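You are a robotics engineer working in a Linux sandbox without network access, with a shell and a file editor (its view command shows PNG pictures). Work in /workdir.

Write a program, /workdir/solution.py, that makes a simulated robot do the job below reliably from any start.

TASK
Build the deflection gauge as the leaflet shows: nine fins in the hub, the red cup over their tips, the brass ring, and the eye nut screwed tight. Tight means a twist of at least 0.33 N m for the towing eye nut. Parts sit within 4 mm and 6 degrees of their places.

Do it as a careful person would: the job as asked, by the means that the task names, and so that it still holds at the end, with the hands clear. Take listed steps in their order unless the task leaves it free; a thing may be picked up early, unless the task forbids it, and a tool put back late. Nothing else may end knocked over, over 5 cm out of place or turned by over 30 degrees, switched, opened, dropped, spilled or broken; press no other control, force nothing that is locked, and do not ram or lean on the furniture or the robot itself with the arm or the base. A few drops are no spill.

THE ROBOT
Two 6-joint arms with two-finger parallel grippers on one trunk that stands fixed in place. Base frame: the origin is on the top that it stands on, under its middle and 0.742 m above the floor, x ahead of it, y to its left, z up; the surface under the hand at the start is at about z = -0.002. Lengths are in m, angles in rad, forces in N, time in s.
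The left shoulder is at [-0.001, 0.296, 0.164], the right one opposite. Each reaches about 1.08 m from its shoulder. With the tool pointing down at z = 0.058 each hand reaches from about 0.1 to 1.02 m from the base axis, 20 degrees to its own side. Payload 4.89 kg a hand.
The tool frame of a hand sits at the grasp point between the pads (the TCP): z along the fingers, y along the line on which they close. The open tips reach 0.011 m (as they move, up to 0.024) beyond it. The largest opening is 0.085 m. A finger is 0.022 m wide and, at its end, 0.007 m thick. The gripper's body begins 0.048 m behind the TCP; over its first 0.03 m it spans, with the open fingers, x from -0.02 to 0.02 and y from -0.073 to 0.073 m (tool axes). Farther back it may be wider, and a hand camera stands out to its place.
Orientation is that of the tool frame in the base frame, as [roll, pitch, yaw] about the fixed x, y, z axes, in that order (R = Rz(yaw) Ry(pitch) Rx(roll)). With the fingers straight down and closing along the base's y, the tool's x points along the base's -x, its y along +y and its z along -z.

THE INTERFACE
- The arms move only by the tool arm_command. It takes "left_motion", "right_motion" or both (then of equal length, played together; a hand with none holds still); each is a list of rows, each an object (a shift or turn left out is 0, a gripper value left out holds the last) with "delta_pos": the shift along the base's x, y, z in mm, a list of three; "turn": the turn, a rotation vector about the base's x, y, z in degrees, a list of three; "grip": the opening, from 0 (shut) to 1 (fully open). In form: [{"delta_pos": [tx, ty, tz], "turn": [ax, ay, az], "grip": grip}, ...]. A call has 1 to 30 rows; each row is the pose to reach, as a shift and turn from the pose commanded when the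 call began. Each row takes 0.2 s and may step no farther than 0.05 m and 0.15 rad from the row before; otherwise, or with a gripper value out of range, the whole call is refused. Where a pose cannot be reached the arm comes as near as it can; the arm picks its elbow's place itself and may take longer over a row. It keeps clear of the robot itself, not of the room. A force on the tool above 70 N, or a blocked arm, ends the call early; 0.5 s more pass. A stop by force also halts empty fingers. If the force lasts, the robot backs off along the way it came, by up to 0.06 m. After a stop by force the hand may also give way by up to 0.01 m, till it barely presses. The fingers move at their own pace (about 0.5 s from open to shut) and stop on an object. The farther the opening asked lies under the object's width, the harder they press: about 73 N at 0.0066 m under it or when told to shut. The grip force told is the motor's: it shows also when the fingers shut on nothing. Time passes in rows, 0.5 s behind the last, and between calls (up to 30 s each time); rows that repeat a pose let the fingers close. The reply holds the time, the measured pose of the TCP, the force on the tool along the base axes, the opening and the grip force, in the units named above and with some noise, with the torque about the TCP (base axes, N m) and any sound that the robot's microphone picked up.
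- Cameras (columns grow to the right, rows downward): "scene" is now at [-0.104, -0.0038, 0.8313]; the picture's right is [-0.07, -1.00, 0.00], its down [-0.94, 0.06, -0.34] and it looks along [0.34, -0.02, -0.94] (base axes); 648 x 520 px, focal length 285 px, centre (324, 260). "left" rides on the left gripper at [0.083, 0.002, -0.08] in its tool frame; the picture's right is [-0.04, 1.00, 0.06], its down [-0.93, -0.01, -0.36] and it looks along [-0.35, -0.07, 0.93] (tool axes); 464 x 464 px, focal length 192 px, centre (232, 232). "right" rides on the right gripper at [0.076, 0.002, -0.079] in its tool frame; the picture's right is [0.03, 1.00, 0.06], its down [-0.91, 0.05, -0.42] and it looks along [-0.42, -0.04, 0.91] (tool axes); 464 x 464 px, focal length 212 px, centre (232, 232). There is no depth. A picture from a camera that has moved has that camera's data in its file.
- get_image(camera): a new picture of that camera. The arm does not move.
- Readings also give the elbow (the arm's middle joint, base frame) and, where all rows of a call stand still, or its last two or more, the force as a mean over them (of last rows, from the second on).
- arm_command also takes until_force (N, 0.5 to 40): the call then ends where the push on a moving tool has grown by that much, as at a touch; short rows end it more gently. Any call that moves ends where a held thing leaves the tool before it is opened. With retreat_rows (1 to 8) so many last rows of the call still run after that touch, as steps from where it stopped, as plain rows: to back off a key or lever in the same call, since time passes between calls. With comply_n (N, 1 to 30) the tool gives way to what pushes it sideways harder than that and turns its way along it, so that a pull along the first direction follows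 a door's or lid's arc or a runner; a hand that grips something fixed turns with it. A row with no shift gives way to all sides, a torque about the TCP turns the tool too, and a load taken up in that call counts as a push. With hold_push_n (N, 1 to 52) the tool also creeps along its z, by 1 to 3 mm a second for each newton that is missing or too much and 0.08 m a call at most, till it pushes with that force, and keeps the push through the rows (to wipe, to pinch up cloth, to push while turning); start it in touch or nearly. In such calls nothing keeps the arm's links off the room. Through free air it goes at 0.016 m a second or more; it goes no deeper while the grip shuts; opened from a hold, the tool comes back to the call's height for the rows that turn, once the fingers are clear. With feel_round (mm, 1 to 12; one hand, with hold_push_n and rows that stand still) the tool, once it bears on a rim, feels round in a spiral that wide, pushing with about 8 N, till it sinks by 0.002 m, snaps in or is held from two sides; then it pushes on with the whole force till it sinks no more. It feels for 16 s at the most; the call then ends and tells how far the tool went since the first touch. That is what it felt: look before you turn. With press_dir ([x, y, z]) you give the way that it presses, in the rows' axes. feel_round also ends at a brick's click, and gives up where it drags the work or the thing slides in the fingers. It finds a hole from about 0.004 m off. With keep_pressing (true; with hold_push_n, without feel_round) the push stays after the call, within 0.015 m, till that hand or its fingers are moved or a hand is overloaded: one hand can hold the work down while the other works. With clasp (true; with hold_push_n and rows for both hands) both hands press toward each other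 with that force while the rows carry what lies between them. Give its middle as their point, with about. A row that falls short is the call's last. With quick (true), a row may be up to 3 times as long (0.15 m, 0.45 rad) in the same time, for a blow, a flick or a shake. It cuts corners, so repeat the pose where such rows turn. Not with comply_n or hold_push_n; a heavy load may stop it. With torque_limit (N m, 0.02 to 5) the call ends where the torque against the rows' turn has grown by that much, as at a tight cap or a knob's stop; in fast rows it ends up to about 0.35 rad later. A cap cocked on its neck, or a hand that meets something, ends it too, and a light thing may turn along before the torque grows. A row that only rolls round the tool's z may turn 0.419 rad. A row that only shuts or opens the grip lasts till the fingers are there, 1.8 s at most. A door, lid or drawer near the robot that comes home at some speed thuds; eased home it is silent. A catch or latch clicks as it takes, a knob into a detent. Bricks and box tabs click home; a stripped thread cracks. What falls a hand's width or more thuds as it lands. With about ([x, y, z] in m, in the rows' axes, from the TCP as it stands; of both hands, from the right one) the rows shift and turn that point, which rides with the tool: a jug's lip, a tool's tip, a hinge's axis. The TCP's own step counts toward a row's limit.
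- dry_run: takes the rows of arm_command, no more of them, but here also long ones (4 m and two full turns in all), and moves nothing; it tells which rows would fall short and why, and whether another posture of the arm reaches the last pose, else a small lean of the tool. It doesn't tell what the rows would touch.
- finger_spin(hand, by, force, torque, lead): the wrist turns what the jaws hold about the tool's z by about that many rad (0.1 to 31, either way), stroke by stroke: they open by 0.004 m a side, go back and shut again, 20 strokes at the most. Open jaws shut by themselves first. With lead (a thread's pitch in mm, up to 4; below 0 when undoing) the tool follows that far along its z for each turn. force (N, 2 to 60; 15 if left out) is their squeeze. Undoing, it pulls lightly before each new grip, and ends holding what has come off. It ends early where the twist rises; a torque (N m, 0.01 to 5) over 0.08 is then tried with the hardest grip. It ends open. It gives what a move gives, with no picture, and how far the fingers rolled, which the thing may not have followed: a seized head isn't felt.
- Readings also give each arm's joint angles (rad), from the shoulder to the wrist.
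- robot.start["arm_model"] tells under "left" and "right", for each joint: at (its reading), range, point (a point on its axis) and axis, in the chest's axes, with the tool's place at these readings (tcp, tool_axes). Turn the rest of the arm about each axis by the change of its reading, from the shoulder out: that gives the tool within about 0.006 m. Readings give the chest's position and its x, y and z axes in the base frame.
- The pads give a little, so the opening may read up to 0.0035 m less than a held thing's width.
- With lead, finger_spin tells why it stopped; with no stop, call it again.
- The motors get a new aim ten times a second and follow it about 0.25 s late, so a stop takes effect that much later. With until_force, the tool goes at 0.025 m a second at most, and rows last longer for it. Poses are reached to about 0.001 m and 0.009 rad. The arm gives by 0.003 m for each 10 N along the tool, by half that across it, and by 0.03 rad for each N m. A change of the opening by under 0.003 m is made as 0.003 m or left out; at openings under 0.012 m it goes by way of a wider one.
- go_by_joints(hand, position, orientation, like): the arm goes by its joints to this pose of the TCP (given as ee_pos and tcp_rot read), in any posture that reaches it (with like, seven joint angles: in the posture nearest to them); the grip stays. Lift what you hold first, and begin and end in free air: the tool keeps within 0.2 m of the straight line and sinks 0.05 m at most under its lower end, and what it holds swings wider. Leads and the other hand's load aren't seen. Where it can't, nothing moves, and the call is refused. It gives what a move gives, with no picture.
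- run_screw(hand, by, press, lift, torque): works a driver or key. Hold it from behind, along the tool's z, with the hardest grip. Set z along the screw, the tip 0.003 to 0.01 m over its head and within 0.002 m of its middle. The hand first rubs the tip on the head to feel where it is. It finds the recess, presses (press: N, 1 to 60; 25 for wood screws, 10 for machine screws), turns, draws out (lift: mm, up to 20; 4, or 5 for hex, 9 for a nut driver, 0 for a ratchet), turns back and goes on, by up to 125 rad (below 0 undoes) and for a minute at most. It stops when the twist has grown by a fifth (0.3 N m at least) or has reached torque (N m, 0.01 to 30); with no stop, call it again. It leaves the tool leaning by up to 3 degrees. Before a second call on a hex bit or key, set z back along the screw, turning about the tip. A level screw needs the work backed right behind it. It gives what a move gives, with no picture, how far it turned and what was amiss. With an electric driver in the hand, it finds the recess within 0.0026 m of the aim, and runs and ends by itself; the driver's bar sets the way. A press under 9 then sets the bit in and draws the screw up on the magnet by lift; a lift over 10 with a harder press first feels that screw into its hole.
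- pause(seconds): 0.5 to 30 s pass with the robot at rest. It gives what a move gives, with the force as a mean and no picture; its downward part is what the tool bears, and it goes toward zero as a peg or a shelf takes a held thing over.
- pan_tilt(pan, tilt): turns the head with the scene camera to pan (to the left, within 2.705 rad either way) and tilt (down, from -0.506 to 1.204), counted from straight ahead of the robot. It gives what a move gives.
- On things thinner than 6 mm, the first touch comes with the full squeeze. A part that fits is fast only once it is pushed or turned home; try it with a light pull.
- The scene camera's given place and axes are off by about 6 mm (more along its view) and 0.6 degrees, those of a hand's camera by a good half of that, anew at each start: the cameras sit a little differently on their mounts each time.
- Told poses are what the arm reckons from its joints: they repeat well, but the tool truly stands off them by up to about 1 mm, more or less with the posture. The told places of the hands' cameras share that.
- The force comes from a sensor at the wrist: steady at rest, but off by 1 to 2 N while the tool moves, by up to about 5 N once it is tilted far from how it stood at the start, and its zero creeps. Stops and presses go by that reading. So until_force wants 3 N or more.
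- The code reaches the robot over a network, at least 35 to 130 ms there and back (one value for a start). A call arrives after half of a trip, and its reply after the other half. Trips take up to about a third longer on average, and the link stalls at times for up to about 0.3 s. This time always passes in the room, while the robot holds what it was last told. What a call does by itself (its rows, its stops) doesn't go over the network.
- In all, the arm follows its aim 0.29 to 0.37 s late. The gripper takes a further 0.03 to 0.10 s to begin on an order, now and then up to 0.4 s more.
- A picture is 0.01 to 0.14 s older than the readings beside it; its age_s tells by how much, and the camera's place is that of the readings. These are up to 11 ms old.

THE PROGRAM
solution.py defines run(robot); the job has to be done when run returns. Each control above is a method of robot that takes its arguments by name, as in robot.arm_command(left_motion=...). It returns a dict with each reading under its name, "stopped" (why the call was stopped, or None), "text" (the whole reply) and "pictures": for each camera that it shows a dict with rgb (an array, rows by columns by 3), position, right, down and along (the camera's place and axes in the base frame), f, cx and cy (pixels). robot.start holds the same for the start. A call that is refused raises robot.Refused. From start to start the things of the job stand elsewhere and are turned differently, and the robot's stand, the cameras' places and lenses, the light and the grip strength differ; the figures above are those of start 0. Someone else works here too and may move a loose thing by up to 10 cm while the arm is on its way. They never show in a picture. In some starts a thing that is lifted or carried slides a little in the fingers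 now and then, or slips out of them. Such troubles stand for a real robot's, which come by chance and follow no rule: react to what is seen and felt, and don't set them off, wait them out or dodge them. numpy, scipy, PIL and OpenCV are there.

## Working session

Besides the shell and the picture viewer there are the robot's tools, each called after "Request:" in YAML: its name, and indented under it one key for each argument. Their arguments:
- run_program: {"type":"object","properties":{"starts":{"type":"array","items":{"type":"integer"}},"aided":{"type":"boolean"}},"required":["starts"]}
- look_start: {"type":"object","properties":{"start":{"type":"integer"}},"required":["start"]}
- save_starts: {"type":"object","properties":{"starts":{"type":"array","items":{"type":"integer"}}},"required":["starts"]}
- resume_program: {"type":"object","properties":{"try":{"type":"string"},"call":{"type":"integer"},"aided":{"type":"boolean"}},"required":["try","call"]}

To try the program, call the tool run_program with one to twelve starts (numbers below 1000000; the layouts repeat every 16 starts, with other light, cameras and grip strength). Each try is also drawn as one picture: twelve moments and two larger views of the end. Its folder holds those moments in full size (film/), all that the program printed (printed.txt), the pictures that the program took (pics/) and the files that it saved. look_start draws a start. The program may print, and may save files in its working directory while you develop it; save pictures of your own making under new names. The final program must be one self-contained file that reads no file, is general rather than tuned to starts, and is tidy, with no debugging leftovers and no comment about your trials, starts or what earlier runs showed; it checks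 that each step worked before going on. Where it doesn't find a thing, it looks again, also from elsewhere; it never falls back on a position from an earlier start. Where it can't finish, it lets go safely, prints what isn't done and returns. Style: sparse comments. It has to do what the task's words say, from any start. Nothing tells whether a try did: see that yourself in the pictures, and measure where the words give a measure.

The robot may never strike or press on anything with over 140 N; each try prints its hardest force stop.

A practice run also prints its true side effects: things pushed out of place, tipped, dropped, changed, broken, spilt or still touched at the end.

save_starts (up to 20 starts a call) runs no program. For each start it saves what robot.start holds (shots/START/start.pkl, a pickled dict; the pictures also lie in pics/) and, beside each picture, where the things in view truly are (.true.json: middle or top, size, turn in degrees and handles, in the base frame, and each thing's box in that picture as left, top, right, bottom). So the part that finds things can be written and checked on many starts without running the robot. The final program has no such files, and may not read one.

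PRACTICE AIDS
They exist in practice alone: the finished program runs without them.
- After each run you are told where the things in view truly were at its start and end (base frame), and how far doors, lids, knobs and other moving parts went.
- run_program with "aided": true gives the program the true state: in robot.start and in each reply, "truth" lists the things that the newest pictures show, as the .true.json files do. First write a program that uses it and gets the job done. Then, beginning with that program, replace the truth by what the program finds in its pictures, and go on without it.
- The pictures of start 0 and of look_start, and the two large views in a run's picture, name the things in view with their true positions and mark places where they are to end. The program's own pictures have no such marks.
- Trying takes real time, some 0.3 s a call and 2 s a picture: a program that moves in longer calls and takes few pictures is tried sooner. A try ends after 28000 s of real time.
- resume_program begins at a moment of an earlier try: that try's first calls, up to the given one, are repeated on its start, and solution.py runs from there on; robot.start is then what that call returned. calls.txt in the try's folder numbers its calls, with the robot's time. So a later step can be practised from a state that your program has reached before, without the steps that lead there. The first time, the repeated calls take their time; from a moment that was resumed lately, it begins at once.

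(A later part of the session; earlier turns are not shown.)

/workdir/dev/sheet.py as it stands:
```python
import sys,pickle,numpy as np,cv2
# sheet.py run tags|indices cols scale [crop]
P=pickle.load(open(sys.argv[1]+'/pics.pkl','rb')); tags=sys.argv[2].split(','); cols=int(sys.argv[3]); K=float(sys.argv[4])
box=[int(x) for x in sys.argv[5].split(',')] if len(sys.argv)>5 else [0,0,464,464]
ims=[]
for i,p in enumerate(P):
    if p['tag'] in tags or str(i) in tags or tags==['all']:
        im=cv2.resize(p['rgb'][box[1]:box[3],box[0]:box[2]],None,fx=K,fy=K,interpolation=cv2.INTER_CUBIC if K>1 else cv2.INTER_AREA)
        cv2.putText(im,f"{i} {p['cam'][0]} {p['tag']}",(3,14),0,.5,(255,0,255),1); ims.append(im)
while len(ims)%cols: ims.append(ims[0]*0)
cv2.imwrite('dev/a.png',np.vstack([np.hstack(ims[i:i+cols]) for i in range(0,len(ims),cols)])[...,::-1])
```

```bash
cd /workdir; grep -v "STOP\|parked" runs/012_start0/printed.txt | sed 's/np.float64//g' | head -52 | cut -c1-220; tail -3 runs/012_start0/calls.txt;  python3 dev/sheet.py runs/012_start0 all 6 0.7
```

```text
fin 0 0 right 0.0041
  depth 0.1 [0.  0.5 0.8] [-0.04 -0.02  0.01]
   ([0.171, -0.009, 0.086], -113.0, 0) [ 0.1717 -0.0078  0.086 ] ([0.189, 0.033, 0.104], -23.0, 0)
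fin 1 1 right 0.0008
  depth 0.2 [-0.1  0.4  1. ] [-0.04 -0.01  0.01]
   ([0.202, -0.01, 0.086], -73.0, 0) [ 0.202  -0.0094  0.086 ] ([0.189, 0.033, 0.104], -23.0, 0)
fin 2 8 left 0.0008
  depth 0.5 [-0.9 -0.5  0.4] [ 0.04 -0.1   0.01]
   ([0.227, 0.009, 0.086], -33.0, 0) [0.2262 0.0089 0.086 ] ([0.189, 0.033, 0.104], -23.0, 0)
fin 3 2 right 0.0008
  depth 0.1 [-0.3  0.2  0.9] [-0.01 -0.05 -0.01]
   ([0.233, 0.039, 0.086], 7.0, 0) [0.233  0.0384 0.086 ] ([0.189, 0.033, 0.104], -23.0, 0)
fin 4 7 left 0.0008
  depth -0.0 [-0.7  0.1  0.4] [-0.04 -0.1   0.01]
   ([0.219, 0.066, 0.086], 47.0, 0) [0.2192 0.0654 0.086 ] ([0.189, 0.033, 0.104], -23.0, 0)
fin 5 3 right 0.0008
  SLID [-0.0014 -0.0008  0.001 ] {'name': 'gauge fin', 'centre': [0.194, 0.105, 0.127], 'size': [0.06, 0.005, 0.16], 'yaw': 87.0, 'tilt': 0, 'foot_top_z': [0.046, 0.207]}
  depth 0.9 [-1.2 -0.1  0.7] [ 0.14  0.09 -0.05]
   ([0.191, 0.078, 0.086], 87.0, 0) [0.1913 0.0772 0.086 ] ([0.189, 0.033, 0.104], -23.0, 0)
fin 6 6 left 0.0008
  depth -0.4 [-1.1  0.2  0.6] [ 0.04 -0.05  0.01]
   ([0.162, 0.07, 0.086], 127.0, 0) [0.1623 0.0684 0.086 ] ([0.189, 0.033, 0.104], -23.0, 0)
fin 7 4 right 0.0008
  SLID [ 0.0009  0.0002 -0.0064] {'name': 'gauge fin', 'centre': [0.116, 0.049, 0.12], 'size': [0.06, 0.005, 0.16], 'yaw': 167.0, 'tilt': 3, 'foot_top_z': [0.038, 0.202]}
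  depth 30.5 [-0.6 -0.3 -0.7] [ 0.03 -0.04  0.  ]
  resync ((0.005312249994117369), (0.03218648938317464)) ['the right tool went since the first touch: [0.0026, -0.0003, 0.0001]']
  moved [-2.7808  0.4869 -4.5   ] [-1.1  1.8  6.9] [0.09 0.04 0.01] 279.5
   ([0.164, 0.068, 0.086], 127.0, 0) [0.1458 0.043  0.086 ] ([0.192, 0.031, 0.104], -23.0, 0)
fin 8 5 left 0.0008
  SLID [-0.0002  0.0007 -0.003 ] {'name': 'gauge fin', 'centre': [0.124, -0.001, 0.123], 'size': [0.06, 0.005, 0.16], 'yaw': -153.0, 'tilt': 1, 'foot_top_z': [0.043, 0.204]}
  depth 21.5 [ 0.2 -1.3 -0.2] [ 0.03 -0.24 -0.03]
  resync ((0.02194128528596263), (0.012521335846006013)) ['the left tool went since the first touch: [-0.0008, -0.001, -0.0006]']
  moved [  1.2996   0.3479 -21.9   ] [1.8 0.7 5.8] [ 0.36 -0.6   0.01] 332.9
   ([0.152, 0.011, 0.086], -153.0, 0) [0.1495 0.0129 0.086 ] ([0.192, 0.032, 0.104], -23.0, 0)
CALL fins done 337.0
cup left 240 25
shut left t 344.6 p [0.0245 0.2655 0.042 ] err mm [-0.6 -0.  -2.2] mrad [-18.   7.  16.] F [-1.2 -0.1  0.7] M [-0.02 -0.09 -0.08] w 0.0352 72.8 
over left t 351.3 p [0.1834 0.0247 0.2575] err mm [-0.7  0.2 -2.7] mrad [-22.   5.  20.] F [-1.5 -0.3 -0.4] M [-0.01 -0.13 -0.08] w 0.0352 72.0 
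  depth 25.024858461602044
down left t 354.8 p [0.1839 0.0242 0.2242] err mm [0. 0. 0.] mrad [0. 0. 0.] F [-0.2 -1.3  0.4] M [ 0.03 -0.19 -0.1 ] w 0.0352 72.6 ["stopped in row 14 (left hand): the force on the tool changed by as much as was asked; 
[{'name': 'red fin cup', 'centre': [0.189, 0.033, 0.196], 'size': [0.061, 0.061, 0.031], 'yaw': 112.0, 'tilt': 0, 'foot_top_z': [0.18, 0.212]}]
  resync ((0.002360084744241186), (0.009979887967148698)) []
  depth 23.024858461602044
push left t 357.1 p [0.185  0.0236 0.2222] err mm [0. 0. 0.] mrad [0. 0. 0.] F [ 3.9 -2.8  7.5] M [ 0.16 -0.38 -0.09] w 0.0352 72.5 
  resync ((0.004528796749689707), (0.012037599084714301)) []
[{'name': 'red fin cup', 'centre': [0.192, 0.032, 0.172], 'size': [0.061, 0.061, 0.031], 'yaw': 112.0, 'tilt': 0, 'foot_top_z': [0.156, 0.187]}]
ring left 15 0
shut left t 378.3 p [ 0.1735 -0.3091  0.0237] err mm [ 0.5 -0.1  0.5] mrad [-2. -6. -2.] F [-0.1 -0.3  0.9] M [ 0.02 -0.01  0.  ] w 0.0373 72.5 
over left t 385.4 p [0.1895 0.0323 0.2395] err mm [ 0.5 -0.7  0.3] mrad [-2. -6. -2.] F [-0.9 -0.4 -0.5] M [ 0.05 -0.12  0.02] w 0.0373 72.8 
  depth 7.800000000000002
down left t 388.2 p [0.1898 0.0325 0.217 ] err mm [0. 0. 0.] mrad [0. 0. 0.] F [ 0.8 -1.2  0.3] M [ 0.09 -0.09  0.01] w 0.0373 72.3 ["stopped in row 11 (left hand): the force on the tool changed by as much as was asked; 
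[{'name': 'brass thrust ring', 'centre': [0.189, 0.032, 0.196], 'size': [0.037, 0.037, 0.01], 'yaw': 40.0, 'tilt': 0, 'foot_top_z': [0.191, 0.202]}]
168 404.7 s arm_command
169 405.7 s pause
170 405.8 s get_image
```

View /workdir/dev/a.png

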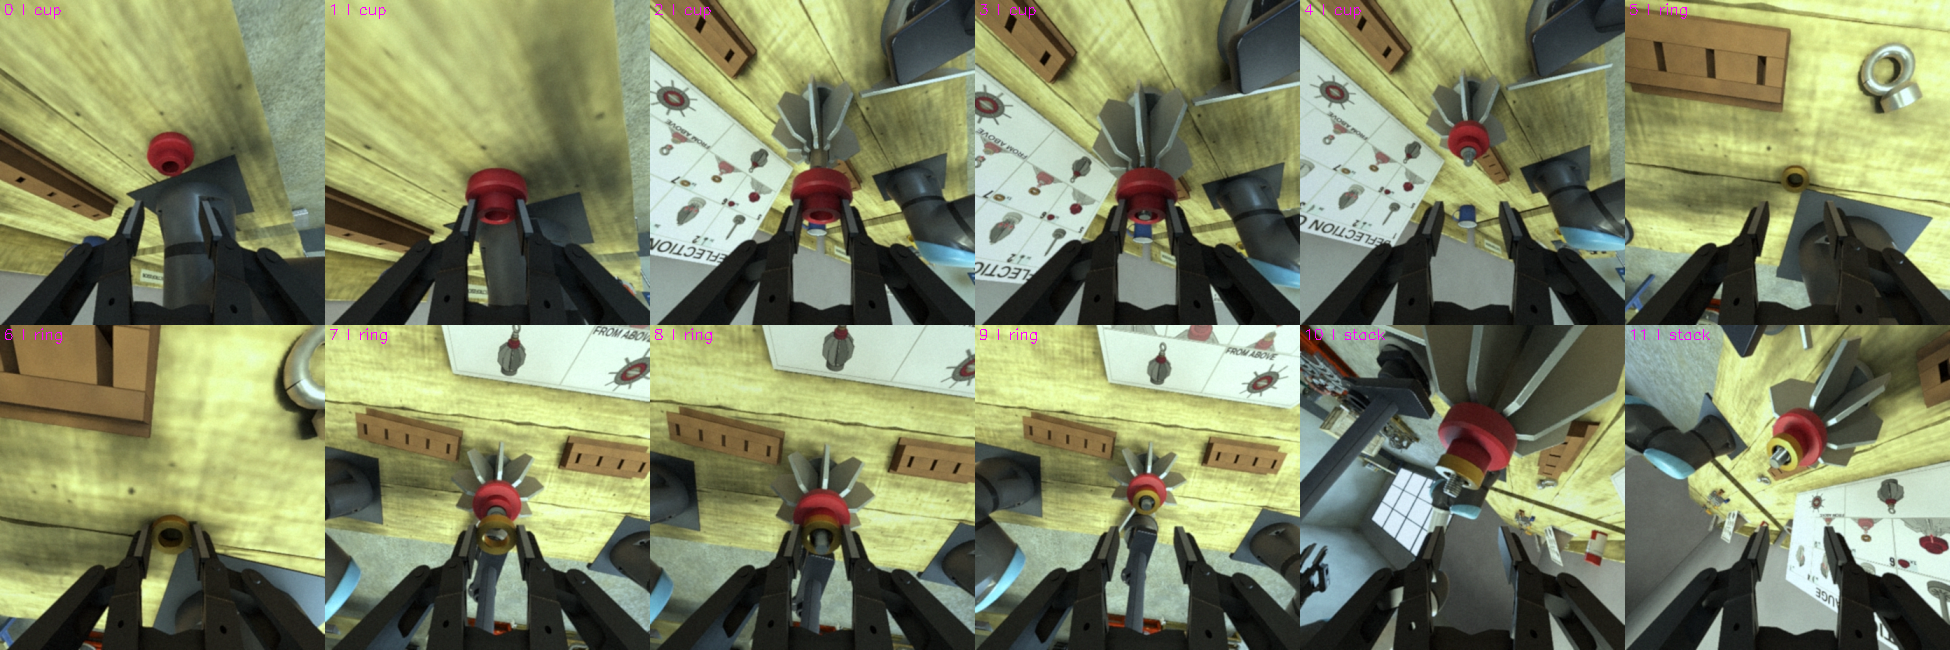

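```bash
cd /workdir && ls -la . dev src runs
```

```text
.:
total 60
drwxr-xr-x  8 agent agent  4096 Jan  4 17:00 .
drwxr-xr-x 22 root  root   4096 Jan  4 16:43 ..
drwxr-xr-x  2 agent agent  4096 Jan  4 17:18 dev
drwxr-xr-x  2 agent agent  4096 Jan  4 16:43 pics
drwxr-xr-x 12 agent agent  4096 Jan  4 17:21 runs
drwxr-xr-x 27 agent agent  4096 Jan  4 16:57 shots
-rw-r--r--  1 agent agent 25431 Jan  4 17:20 solution.py
drwxr-xr-x  2 agent agent  4096 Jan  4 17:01 src
drwxr-xr-x  3 agent agent  4096 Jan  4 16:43 start0

dev:
total 4332
drwxr-xr-x 2 agent agent    4096 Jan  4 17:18 .
drwxr-xr-x 8 agent agent    4096 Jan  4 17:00 ..
-rw-r--r-- 1 agent agent 2158569 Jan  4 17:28 a.png
-rw-r--r-- 1 agent agent 1219677 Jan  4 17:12 b.png
-rw-r--r-- 1 agent agent    3643 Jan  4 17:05 cal.py
-rw-r--r-- 1 agent agent    1510 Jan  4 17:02 e1.py
-rw-r--r-- 1 agent agent    1664 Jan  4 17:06 e2.py
-rw-r--r-- 1 agent agent    1928 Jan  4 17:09 e3.py
-rw-r--r-- 1 agent agent    4743 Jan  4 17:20 e4.py
-rw-r--r-- 1 agent agent     192 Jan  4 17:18 e5.py
-rw-r--r-- 1 agent agent    1177 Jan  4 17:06 geo.py
-rw-r--r-- 1 agent agent  330020 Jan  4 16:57 l003.png
-rw-r--r-- 1 agent agent  319066 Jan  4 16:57 l005.png
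-rw-r--r-- 1 agent agent  320818 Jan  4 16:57 l008.png
-rw-r--r-- 1 agent agent    1710 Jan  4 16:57 lib0.py
-rw-r--r-- 1 agent agent    6186 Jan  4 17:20 lib1.py
-rwxr-xr-x 1 agent agent      74 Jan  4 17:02 mk.sh
-rw-r--r-- 1 agent agent     678 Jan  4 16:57 mont.py
-rw-r--r-- 1 agent agent    1181 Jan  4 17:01 over.py
-rw-r--r-- 1 agent agent     757 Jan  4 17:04 sheet.py
-rw-r--r-- 1 agent agent    1005 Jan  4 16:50 tab.py
-rw-r--r-- 1 agent agent     840 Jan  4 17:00 tri.py

runs:
total 48
drwxr-xr-x 12 agent agent 4096 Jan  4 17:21 .
drwxr-xr-x  8 agent agent 4096 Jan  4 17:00 ..
drwxr-xr-x  3 agent agent 4096 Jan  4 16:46 002_start1
drwxr-xr-x  4 agent agent 4096 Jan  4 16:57 004_start0
drwxr-xr-x  4 agent agent 4096 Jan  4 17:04 005_start0
drwxr-xr-x  4 agent agent 4096 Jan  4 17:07 006_start0
drwxr-xr-x  4 agent agent 4096 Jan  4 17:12 007_start0
drwxr-xr-x  4 agent agent 4096 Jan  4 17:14 008_start0
drwxr-xr-x  4 agent agent 4096 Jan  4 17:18 009_start0
drwxr-xr-x  4 agent agent 4096 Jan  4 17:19 010_start0
drwxr-xr-x  4 agent agent 4096 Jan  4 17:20 011_start0
drwxr-xr-x  4 agent agent 4096 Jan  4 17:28 012_start0

src:
total 28
drwxr-xr-x 2 agent agent 4096 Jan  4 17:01 .
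drwxr-xr-x 8 agent agent 4096 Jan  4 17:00 ..
-rw-r--r-- 1 agent agent 4876 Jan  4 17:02 a_kin.py
-rw-r--r-- 1 agent agent 9626 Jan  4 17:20 b_room.py
```

```bash
cd /workdir && cat src/a_kin.py src/b_room.py
```

```text
"""Builds the deflection gauge: nine fins, the red cup, the brass ring and the eye nut."""
import itertools

import cv2
import numpy as np
from scipy import ndimage, optimize
from scipy.spatial.transform import Rotation

HANDS = ("left", "right")
OTHER = {"left": "right", "right": "left"}
X, Y, Z = np.eye(3)


# ---------------------------------------------------------------- poses

def unit(v):
    v = np.asarray(v, float)
    return v / np.maximum(np.linalg.norm(v, axis=-1, keepdims=True), 1e-12)


def turn(vector):
    return Rotation.from_rotvec(vector).as_matrix()


def turn_vector(matrix):
    return Rotation.from_matrix(matrix).as_rotvec()


def wrap(angle, period=2 * np.pi):
    return (angle + period / 2) % period - period / 2


def pose(place=(0, 0, 0), axes=np.eye(3)):
    T = np.eye(4)
    T[:3, :3], T[:3, 3] = axes, place
    return T


def flat_pose(x, y, z, yaw):
    return pose((x, y, z), turn(Z * yaw))


def axes_from(x, z):
    z = unit(z)
    x = unit(x - z * (x @ z))
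    return np.column_stack([x, np.cross(z, x), z])


def inverse(T):
    return pose(-T[:3, :3].T @ T[:3, 3], T[:3, :3].T)


def apply(T, points):
    return np.asarray(points, float) @ T[:3, :3].T + T[:3, 3]


def shifted(T, shift):
    return pose(T[:3, 3] + shift, T[:3, :3])


def turned_about(T, point, vector):
    R = turn(vector)
    return pose(point + R @ (T[:3, 3] - point), R @ T[:3, :3])


def yaw_of(T):
    return np.arctan2(T[1, 0], T[0, 0])


def gap(A, B):
    """Distance and angle between two poses."""
    return np.linalg.norm(A[:3, 3] - B[:3, 3]), np.linalg.norm(turn_vector(A[:3, :3] @ B[:3, :3].T))


def line(A, B, step=0.01, angle=0.1):
    """Poses along the straight way from A (left out) to B."""
    shift, vector = B[:3, 3] - A[:3, 3], turn_vector(B[:3, :3] @ A[:3, :3].T)
    n = int(max(1, np.ceil(np.linalg.norm(shift) / step), np.ceil(np.linalg.norm(vector) / angle)))
    return [pose(A[:3, 3] + shift * k / n, turn(vector * k / n) @ A[:3, :3]) for k in range(1, n + 1)]


def tool_down(place, camera_yaw, pitch=0.0, roll=0.0):
    """Tool pointing down, its camera toward camera_yaw; pitch leans the wrist toward the camera."""
    R = turn(Z * camera_yaw) @ turn(Y * pitch) @ turn(X * roll) @ np.diag([1.0, -1.0, -1.0])
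    return pose(place, R)


# ---------------------------------------------------------------- the arms

SHOULDER = np.array([0.06, -0.42, 0.164])  # the left arm mirrors the right one
UPPER_ARM, FOREARM, SIDE_STEP, WRIST, HAND = 0.425, 0.392, 0.134, 0.1, 0.242
JOINT_LOW = np.array([-2.93, -1.62, 0.2, -1.11, 0.3, -3.01])
JOINT_HIGH = np.array([2.93, 1.91, 2.82, 4.72, 2.84, 3.01])
MIRROR = {"right": np.ones(3), "left": np.array([1.0, -1.0, 1.0])}
FULL_OPEN = 0.085


def chain(hand, q):
    """Four points and three directions along the arm, and the tool's pose, for joint rows q."""
    q = np.atleast_2d(q)
    q1, q2, q3, q4, q5, q6 = q.T[:, :, None]
    ahead, side = np.cos(q1) * X + np.sin(q1) * Y, np.cos(q1) * Y - np.sin(q1) * X
    elbow = SHOULDER + UPPER_ARM * (np.sin(q2) * ahead + np.cos(q2) * Z)
    wrist = elbow + FOREARM * (np.sin(q2 + q3) * ahead + np.cos(q2 + q3) * Z)
    link = np.cos(q2 + q3 - q4) * ahead - np.sin(q2 + q3 - q4) * Z
    centre = wrist + SIDE_STEP * side + WRIST * link
    z = np.cos(q5) * side + np.sin(q5) * np.cross(side, link)
    x = -np.cos(q6) * link - np.sin(q6) * np.cross(z, link)
    m = MIRROR[hand]
    T = np.tile(np.eye(4), (len(q), 1, 1))
    T[:, :3, 0], T[:, :3, 1], T[:, :3, 2] = x * m, np.cross(z * m, x * m), z * m
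    T[:, :3, 3] = (centre + HAND * z) * m
    shoulder = np.broadcast_to(SHOULDER, elbow.shape)
    return np.stack([shoulder, elbow, wrist, centre, side, link, ahead], 1) * m, T


def tool_at(hand, q):
    return chain(hand, q)[1][0]


def joints_for(hand, T):
    """Joint angles for a tool pose with the arm ahead and the elbow up, or None."""
    m = MIRROR[hand]
    x, z = T[:3, 0] * m, T[:3, 2] * m
    centre = T[:3, 3] * m - HAND * z - SHOULDER
    radius = np.hypot(*centre[:2])
    if radius < SIDE_STEP + 0.02:
        return None
    q1 = wrap(np.arctan2(centre[1], centre[0]) - np.arcsin(SIDE_STEP / radius))
    ahead, side = np.array([np.cos(q1), np.sin(q1), 0]), np.array([-np.sin(q1), np.cos(q1), 0])
    link = unit(np.cross(z, side))
    wrist = centre - WRIST * link
    out, up = wrist @ ahead, wrist[2]
    bend = (out ** 2 + up ** 2 - UPPER_ARM ** 2 - FOREARM ** 2) / (2 * UPPER_ARM * FOREARM)
    if abs(bend) > 1:
        return None
    q3 = np.arccos(bend)
    q2 = np.arctan2(out, up) - np.arctan2(FOREARM * np.sin(q3), UPPER_ARM + FOREARM * bend)
    q4 = wrap(q2 + q3 - np.arctan2(-link[2], link @ ahead) - 1.8) + 1.8
    q = np.array([q1, q2, q3, q4, np.arccos(np.clip(z @ side, -1, 1)), np.arctan2(-x @ np.cross(z, link), -x @ link)])
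    return q if np.all((q > JOINT_LOW) & (q < JOINT_HIGH)) else None


# ---------------------------------------------------------------- clearance and paths

def block(T, half, rim=0.0):
    return inverse(T), np.array(half, float), rim, False


def drum(x, y, low, high, radius):
    return inverse(pose((x, y, (low + high) / 2))), np.array([radius, 1.0, (high - low) / 2]), 0.0, True


def rod(a, b, radius):
    a, b = np.array(a, float), np.array(b, float)
    across = Y if abs(unit(b - a)[1]) < 0.9 else X
    return block(pose((a + b) / 2, axes_from(across, b - a)), (0, 0, np.linalg.norm(b - a) / 2), radius)


def solid_distances(points, solids):
    """Signed distance from each point to each solid."""
    frames, half, rim, is_round = (np.array(column, np.float32) for column in zip(*solids))
    flat = points.reshape(-1, 3).astype(np.float32)
    x, y, z = (np.abs(flat @ frames[:, k, :3].T + frames[:, k, 3]) for k in range(3))
    rounds = is_round > 0
    x[:, rounds], y[:, rounds] = np.hypot(x[:, rounds], y[:, rounds]), 0
    x, y, z = x - half[:, 0], y - half[:, 1], z - half[:, 2]
    outside = np.sqrt(np.maximum(x, 0) ** 2 + np.maximum(y, 0) ** 2 + np.maximum(z, 0) ** 2)
    inside = np.minimum(np.maximum(np.maximum(x, y), z), 0)
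    return (outside + inside - rim).reshape(*points.shape[:-1], -1)


TRUNK = [
    rod((-0.008, 0, 0.13), (-0.17, 0, 0.8), 0.022),
    rod((-0.18, 0, 0.88), (-0.12, 0, 0.87), 0.09),
    block(pose((-0.018, 0, 0.118)), (0.094, 0.024, 0.016)),
    drum(-0.082, 0, 0.1, 0.14, 0.034),
    drum(0, 0, 0, 0.1, 0.056),
]
FEET = {hand: [drum(0.06, y, 0, 0.225, 0.062), drum(0.06, y, 0, 0.05, 0.077)]
        for hand, y in (("left", 0.42), ("right", -0.42))}
PLATES = [block(pose((0.06, y, -0.005)), (0.1, 0.1, 0.007)) for y in (0.42, -0.42)]


def arm_ball_table():
    """Each ball of an arm as weights on the rows that chain gives, with its radius."""
    balls = [((1, 0, 0, 0, s, 0, 0), 0.061) for s in (0.07, 0.11, 0.145)]
    balls += [((1, 0, 0, 0, 0.178, 0, s), 0.03) for s in (-0.032, 0.032)]
    balls += [((1 - t, t, 0, 0, 0.138, 0, 0), 0.06 if abs(t - 0.5) > 0.25 else 0.052) for t in np.arange(1, 8) / 8]
    balls += [((0, 1, 0, 0, s, 0, 0), 0.066) for s in (0.15, 0.085, 0.02)]
    balls += [((0, 1 - t, t, 0, 0.007, 0, 0), 0.046) for t in np.arange(1, 8) / 8]
    balls += [((0, 0, 1, 0, s, 0, 0), 0.046) for s in (-0.015, 0.03, 0.08)]
    balls += [((0, 0, 1, 0, SIDE_STEP, s, 0), 0.046) for s in (-0.02, 0.02, 0.06)]
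    return np.array([weights for weights, _ in balls]), np.array([radius for _, radius in balls])


ARM_WEIGHTS, ARM_RADII = arm_ball_table()
UPPER_BALLS, FOREARM_BALLS = 15, 22


def finger_reach(opening):
    """How far the finger tips stand beyond the TCP."""
    return np.sqrt(0.0575 ** 2 - (opening / 2 - 0.0055) ** 2) - 0.033


def hand_balls(opening):
    """Balls (x, y, z, radius) in the tool's frame that fill wrist, gripper, camera and fingers."""
    inner, tip = opening / 2, finger_reach(opening)
    knuckle = 0.0552 + 0.16 * inner, -0.0633 - 0.55 * inner
    balls = [(0, 0, z, 0.045) for z in (-0.26, -0.22, -0.18, -0.145, -0.115)]
    balls += [(0.048, 0, -0.105, 0.014), (0.076, 0, -0.093, 0.025)]
    for side in (-1, 1):
        half = [(x, inner + 0.0037, tip - z, 0.005) for x in (-0.007, 0, 0.007) for z in (0.004, 0.012, 0.02)]
        half += [(x, inner + y, tip - z, r) for x in (-0.006, 0.006)
                 for y, z, r in ((0.006, 0.03, 0.008), (0.012, 0.042, 0.011), (0.025, 0.052, 0.011))]
        half += [(x, 0.0132 + t * (inner - 0.0057), -0.0773 + t * (tip + 0.033), 0.01)
                 for x in (-0.011, 0.011) for t in (0.3, 0.65, 1)]
        half += [(0, (inner + 0.025 + knuckle[0]) / 2, (tip - 0.052 + knuckle[1]) / 2, 0.016)]
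        half += [(0, *knuckle, 0.017), (0, 0.02, -0.092, 0.03)]
        balls += [(x, side * y, z, r) for x, y, z, r in half]
    return np.array(balls)


def arm_balls(hand, q, tool_balls):
    rows, T = chain(hand, q)
    at_tool = tool_balls[:, :3] @ T[:, :3, :3].transpose(0, 2, 1) + T[:, None, :3, 3]
    return np.concatenate([ARM_WEIGHTS @ rows, at_tool], 1), np.concatenate([ARM_RADII, tool_balls[:, 3]])


def arm_solids(hand, q, opening):
    """A resting arm as solids."""
    rows, T = chain(hand, q)
    (shoulder, elbow, wrist, centre, side, link, _), T = rows[0], T[0]
    tip = finger_reach(opening)
    return [
        rod(shoulder, shoulder + 0.15 * side, 0.066),
        rod(shoulder + 0.138 * side, elbow + 0.138 * side, 0.058),
        rod(elbow + 0.02 * side, elbow + 0.15 * side, 0.066),
        rod(elbow + 0.007 * side, wrist + 0.007 * side, 0.046),
        rod(wrist - 0.015 * side, wrist + SIDE_STEP * side, 0.046),
        rod(centre - 0.12 * link, centre, 0.046),
        rod(*apply(T, [(0, 0, -0.26), (0, 0, -0.11)]), 0.045),
        rod(*apply(T, [(0.05, 0, -0.1), (0.076, 0, -0.093)]), 0.025),
        block(T @ pose((0, 0, -0.062)), (0.02, 0.075, 0.035)),
        block(T @ pose((0, 0, tip - 0.025)), (0.013, opening / 2 + 0.015, 0.025)),
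    ]


class Space:
    """Where one arm may be, given the solids of the room and of the rest of the robot."""

    def __init__(self, hand, tool_balls, room, robot):
        self.hand, self.tool_balls = hand, tool_balls
        self.room, self.robot = room, robot + TRUNK + FEET[OTHER[hand]]

    def gaps(self, q):
        """For joint rows q, the gaps of the arm's sections to the room's solids and to the robot itself."""
        centres, radii = arm_balls(self.hand, q, self.tool_balls)
        n, k = len(centres), len(self.room)
        outer = solid_distances(centres, self.room + self.robot + FEET[self.hand]) - radii[:, None]
        outer[:, :UPPER_BALLS, -2:] = 1.0
        outer = np.minimum.reduceat(outer, (0, UPPER_BALLS, len(ARM_RADII) + 4), axis=1)
        far, near = slice(FOREARM_BALLS, None), slice(FOREARM_BALLS)
        own = np.linalg.norm(centres[:, far, None] - centres[:, None, near], axis=-1) - radii[far, None] - radii[near]
        own[:, :len(ARM_RADII) + 3 - FOREARM_BALLS, UPPER_BALLS:] = 1.0
        return outer[:, :, :k].reshape(n, -1), np.hstack([outer[:, :, k:].reshape(n, -1), own.min((1, 2))[:, None]])

    def leeway(self, q):
        """The least gap along joint rows q, the robot's own margin taken off."""
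        room, robot = self.gaps(q)
        return min(room.min(), robot.min() - 0.01)

    def straight(self, poses):
        """Joint rows for poses that follow one another, or None where the arm cannot follow."""
        rows = [joints_for(self.hand, T) for T in poses]
        if any(q is None for q in rows) or (len(rows) > 1 and np.abs(np.diff(rows, axis=0)).max() > 0.6):
            return None
        return np.array(rows)

    def path(self, start, goal, rng):
        """Corners in joint space of a free way from start to goal, or None."""
        for margin, effort in ((0.025, 0), (0.014, 0), (0.02, 200), (0.007, 400)):
            corners = self.search(start, goal, rng, margin, effort)
            if corners:
                return corners
        return None

    def search(self, start, goal, rng, margin, effort):
        need = [np.minimum(g.min(0) - 0.002, margin) for g in self.gaps(np.array([start, goal]))]

        def free(a, b):
            n = int(np.ceil(joint_travel(a, b) / 0.02)) + 1
            rows = np.linspace(b, a, n, endpoint=False)
            for part in (rows[::5], np.delete(rows, slice(None, None, 5), 0)):
                if len(part) and not all(np.all(g >= least) for g, least in zip(self.gaps(part), need)):
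                    return False
            return True

        if free(start, goal):
            return [start, goal]
        ends = [tool_at(self.hand, q) for q in (start, goal)]
        trees = [[(start, None)], [(goal, None)]]
        for tree, T in zip(trees, ends):
            for rise in (0.05, 0.1, 0.17, 0.25, 0.33):
                q = joints_for(self.hand, shifted(T, Z * rise))
                if q is None or not free(tree[-1][0], q):
                    break
                tree.append((q, tree[-1]))
        pairs = sorted(itertools.product(*map(enumerate, trees)), key=lambda p: p[0][0] + p[1][0])
        link = next(((a, b) for (_, a), (_, b) in pairs[1:] if free(a[0], b[0])), None)
        for k in range(effort):
            if link:
                break
            mine, theirs = trees[k % 2], trees[1 - k % 2]
            aim = start + (goal - start) * rng.uniform(-0.2, 1.2, 6) + rng.normal(0, 0.5, 6)
            aim = np.clip(aim, JOINT_LOW, JOINT_HIGH)
            near = min(mine, key=lambda node: joint_travel(node[0], aim))
            q = near[0] + (aim - near[0]) * min(1.0, 0.35 / joint_travel(near[0], aim))
            same = joints_for(self.hand, tool_at(self.hand, q))
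            if same is None or np.abs(same - q).max() > 0.01 or not free(near[0], q):
                continue
            mine.append((q, near))
            other = min(theirs, key=lambda node: joint_travel(node[0], q))
            if free(q, other[0]):
                link = (other, mine[-1]) if k % 2 else (mine[-1], other)
        if not link:
            return None
        corners = list(ancestors(link[0]))[::-1] + list(ancestors(link[1]))
        short, k = [start], 0
        while k < len(corners) - 1:
            k = next((j for j in range(len(corners) - 1, k + 1, -1) if free(corners[k], corners[j])), k + 1)
            short.append(corners[k])
        return short


def joint_travel(a, b):
    """About how far the arm's parts move between two postures."""
    return np.linalg.norm((a - b) * (0.75, 0.75, 0.55, 0.35, 0.3, 0.12)) + 1e-9


def ancestors(node):
    while node:
        yield node[0]
        node = node[1]
```

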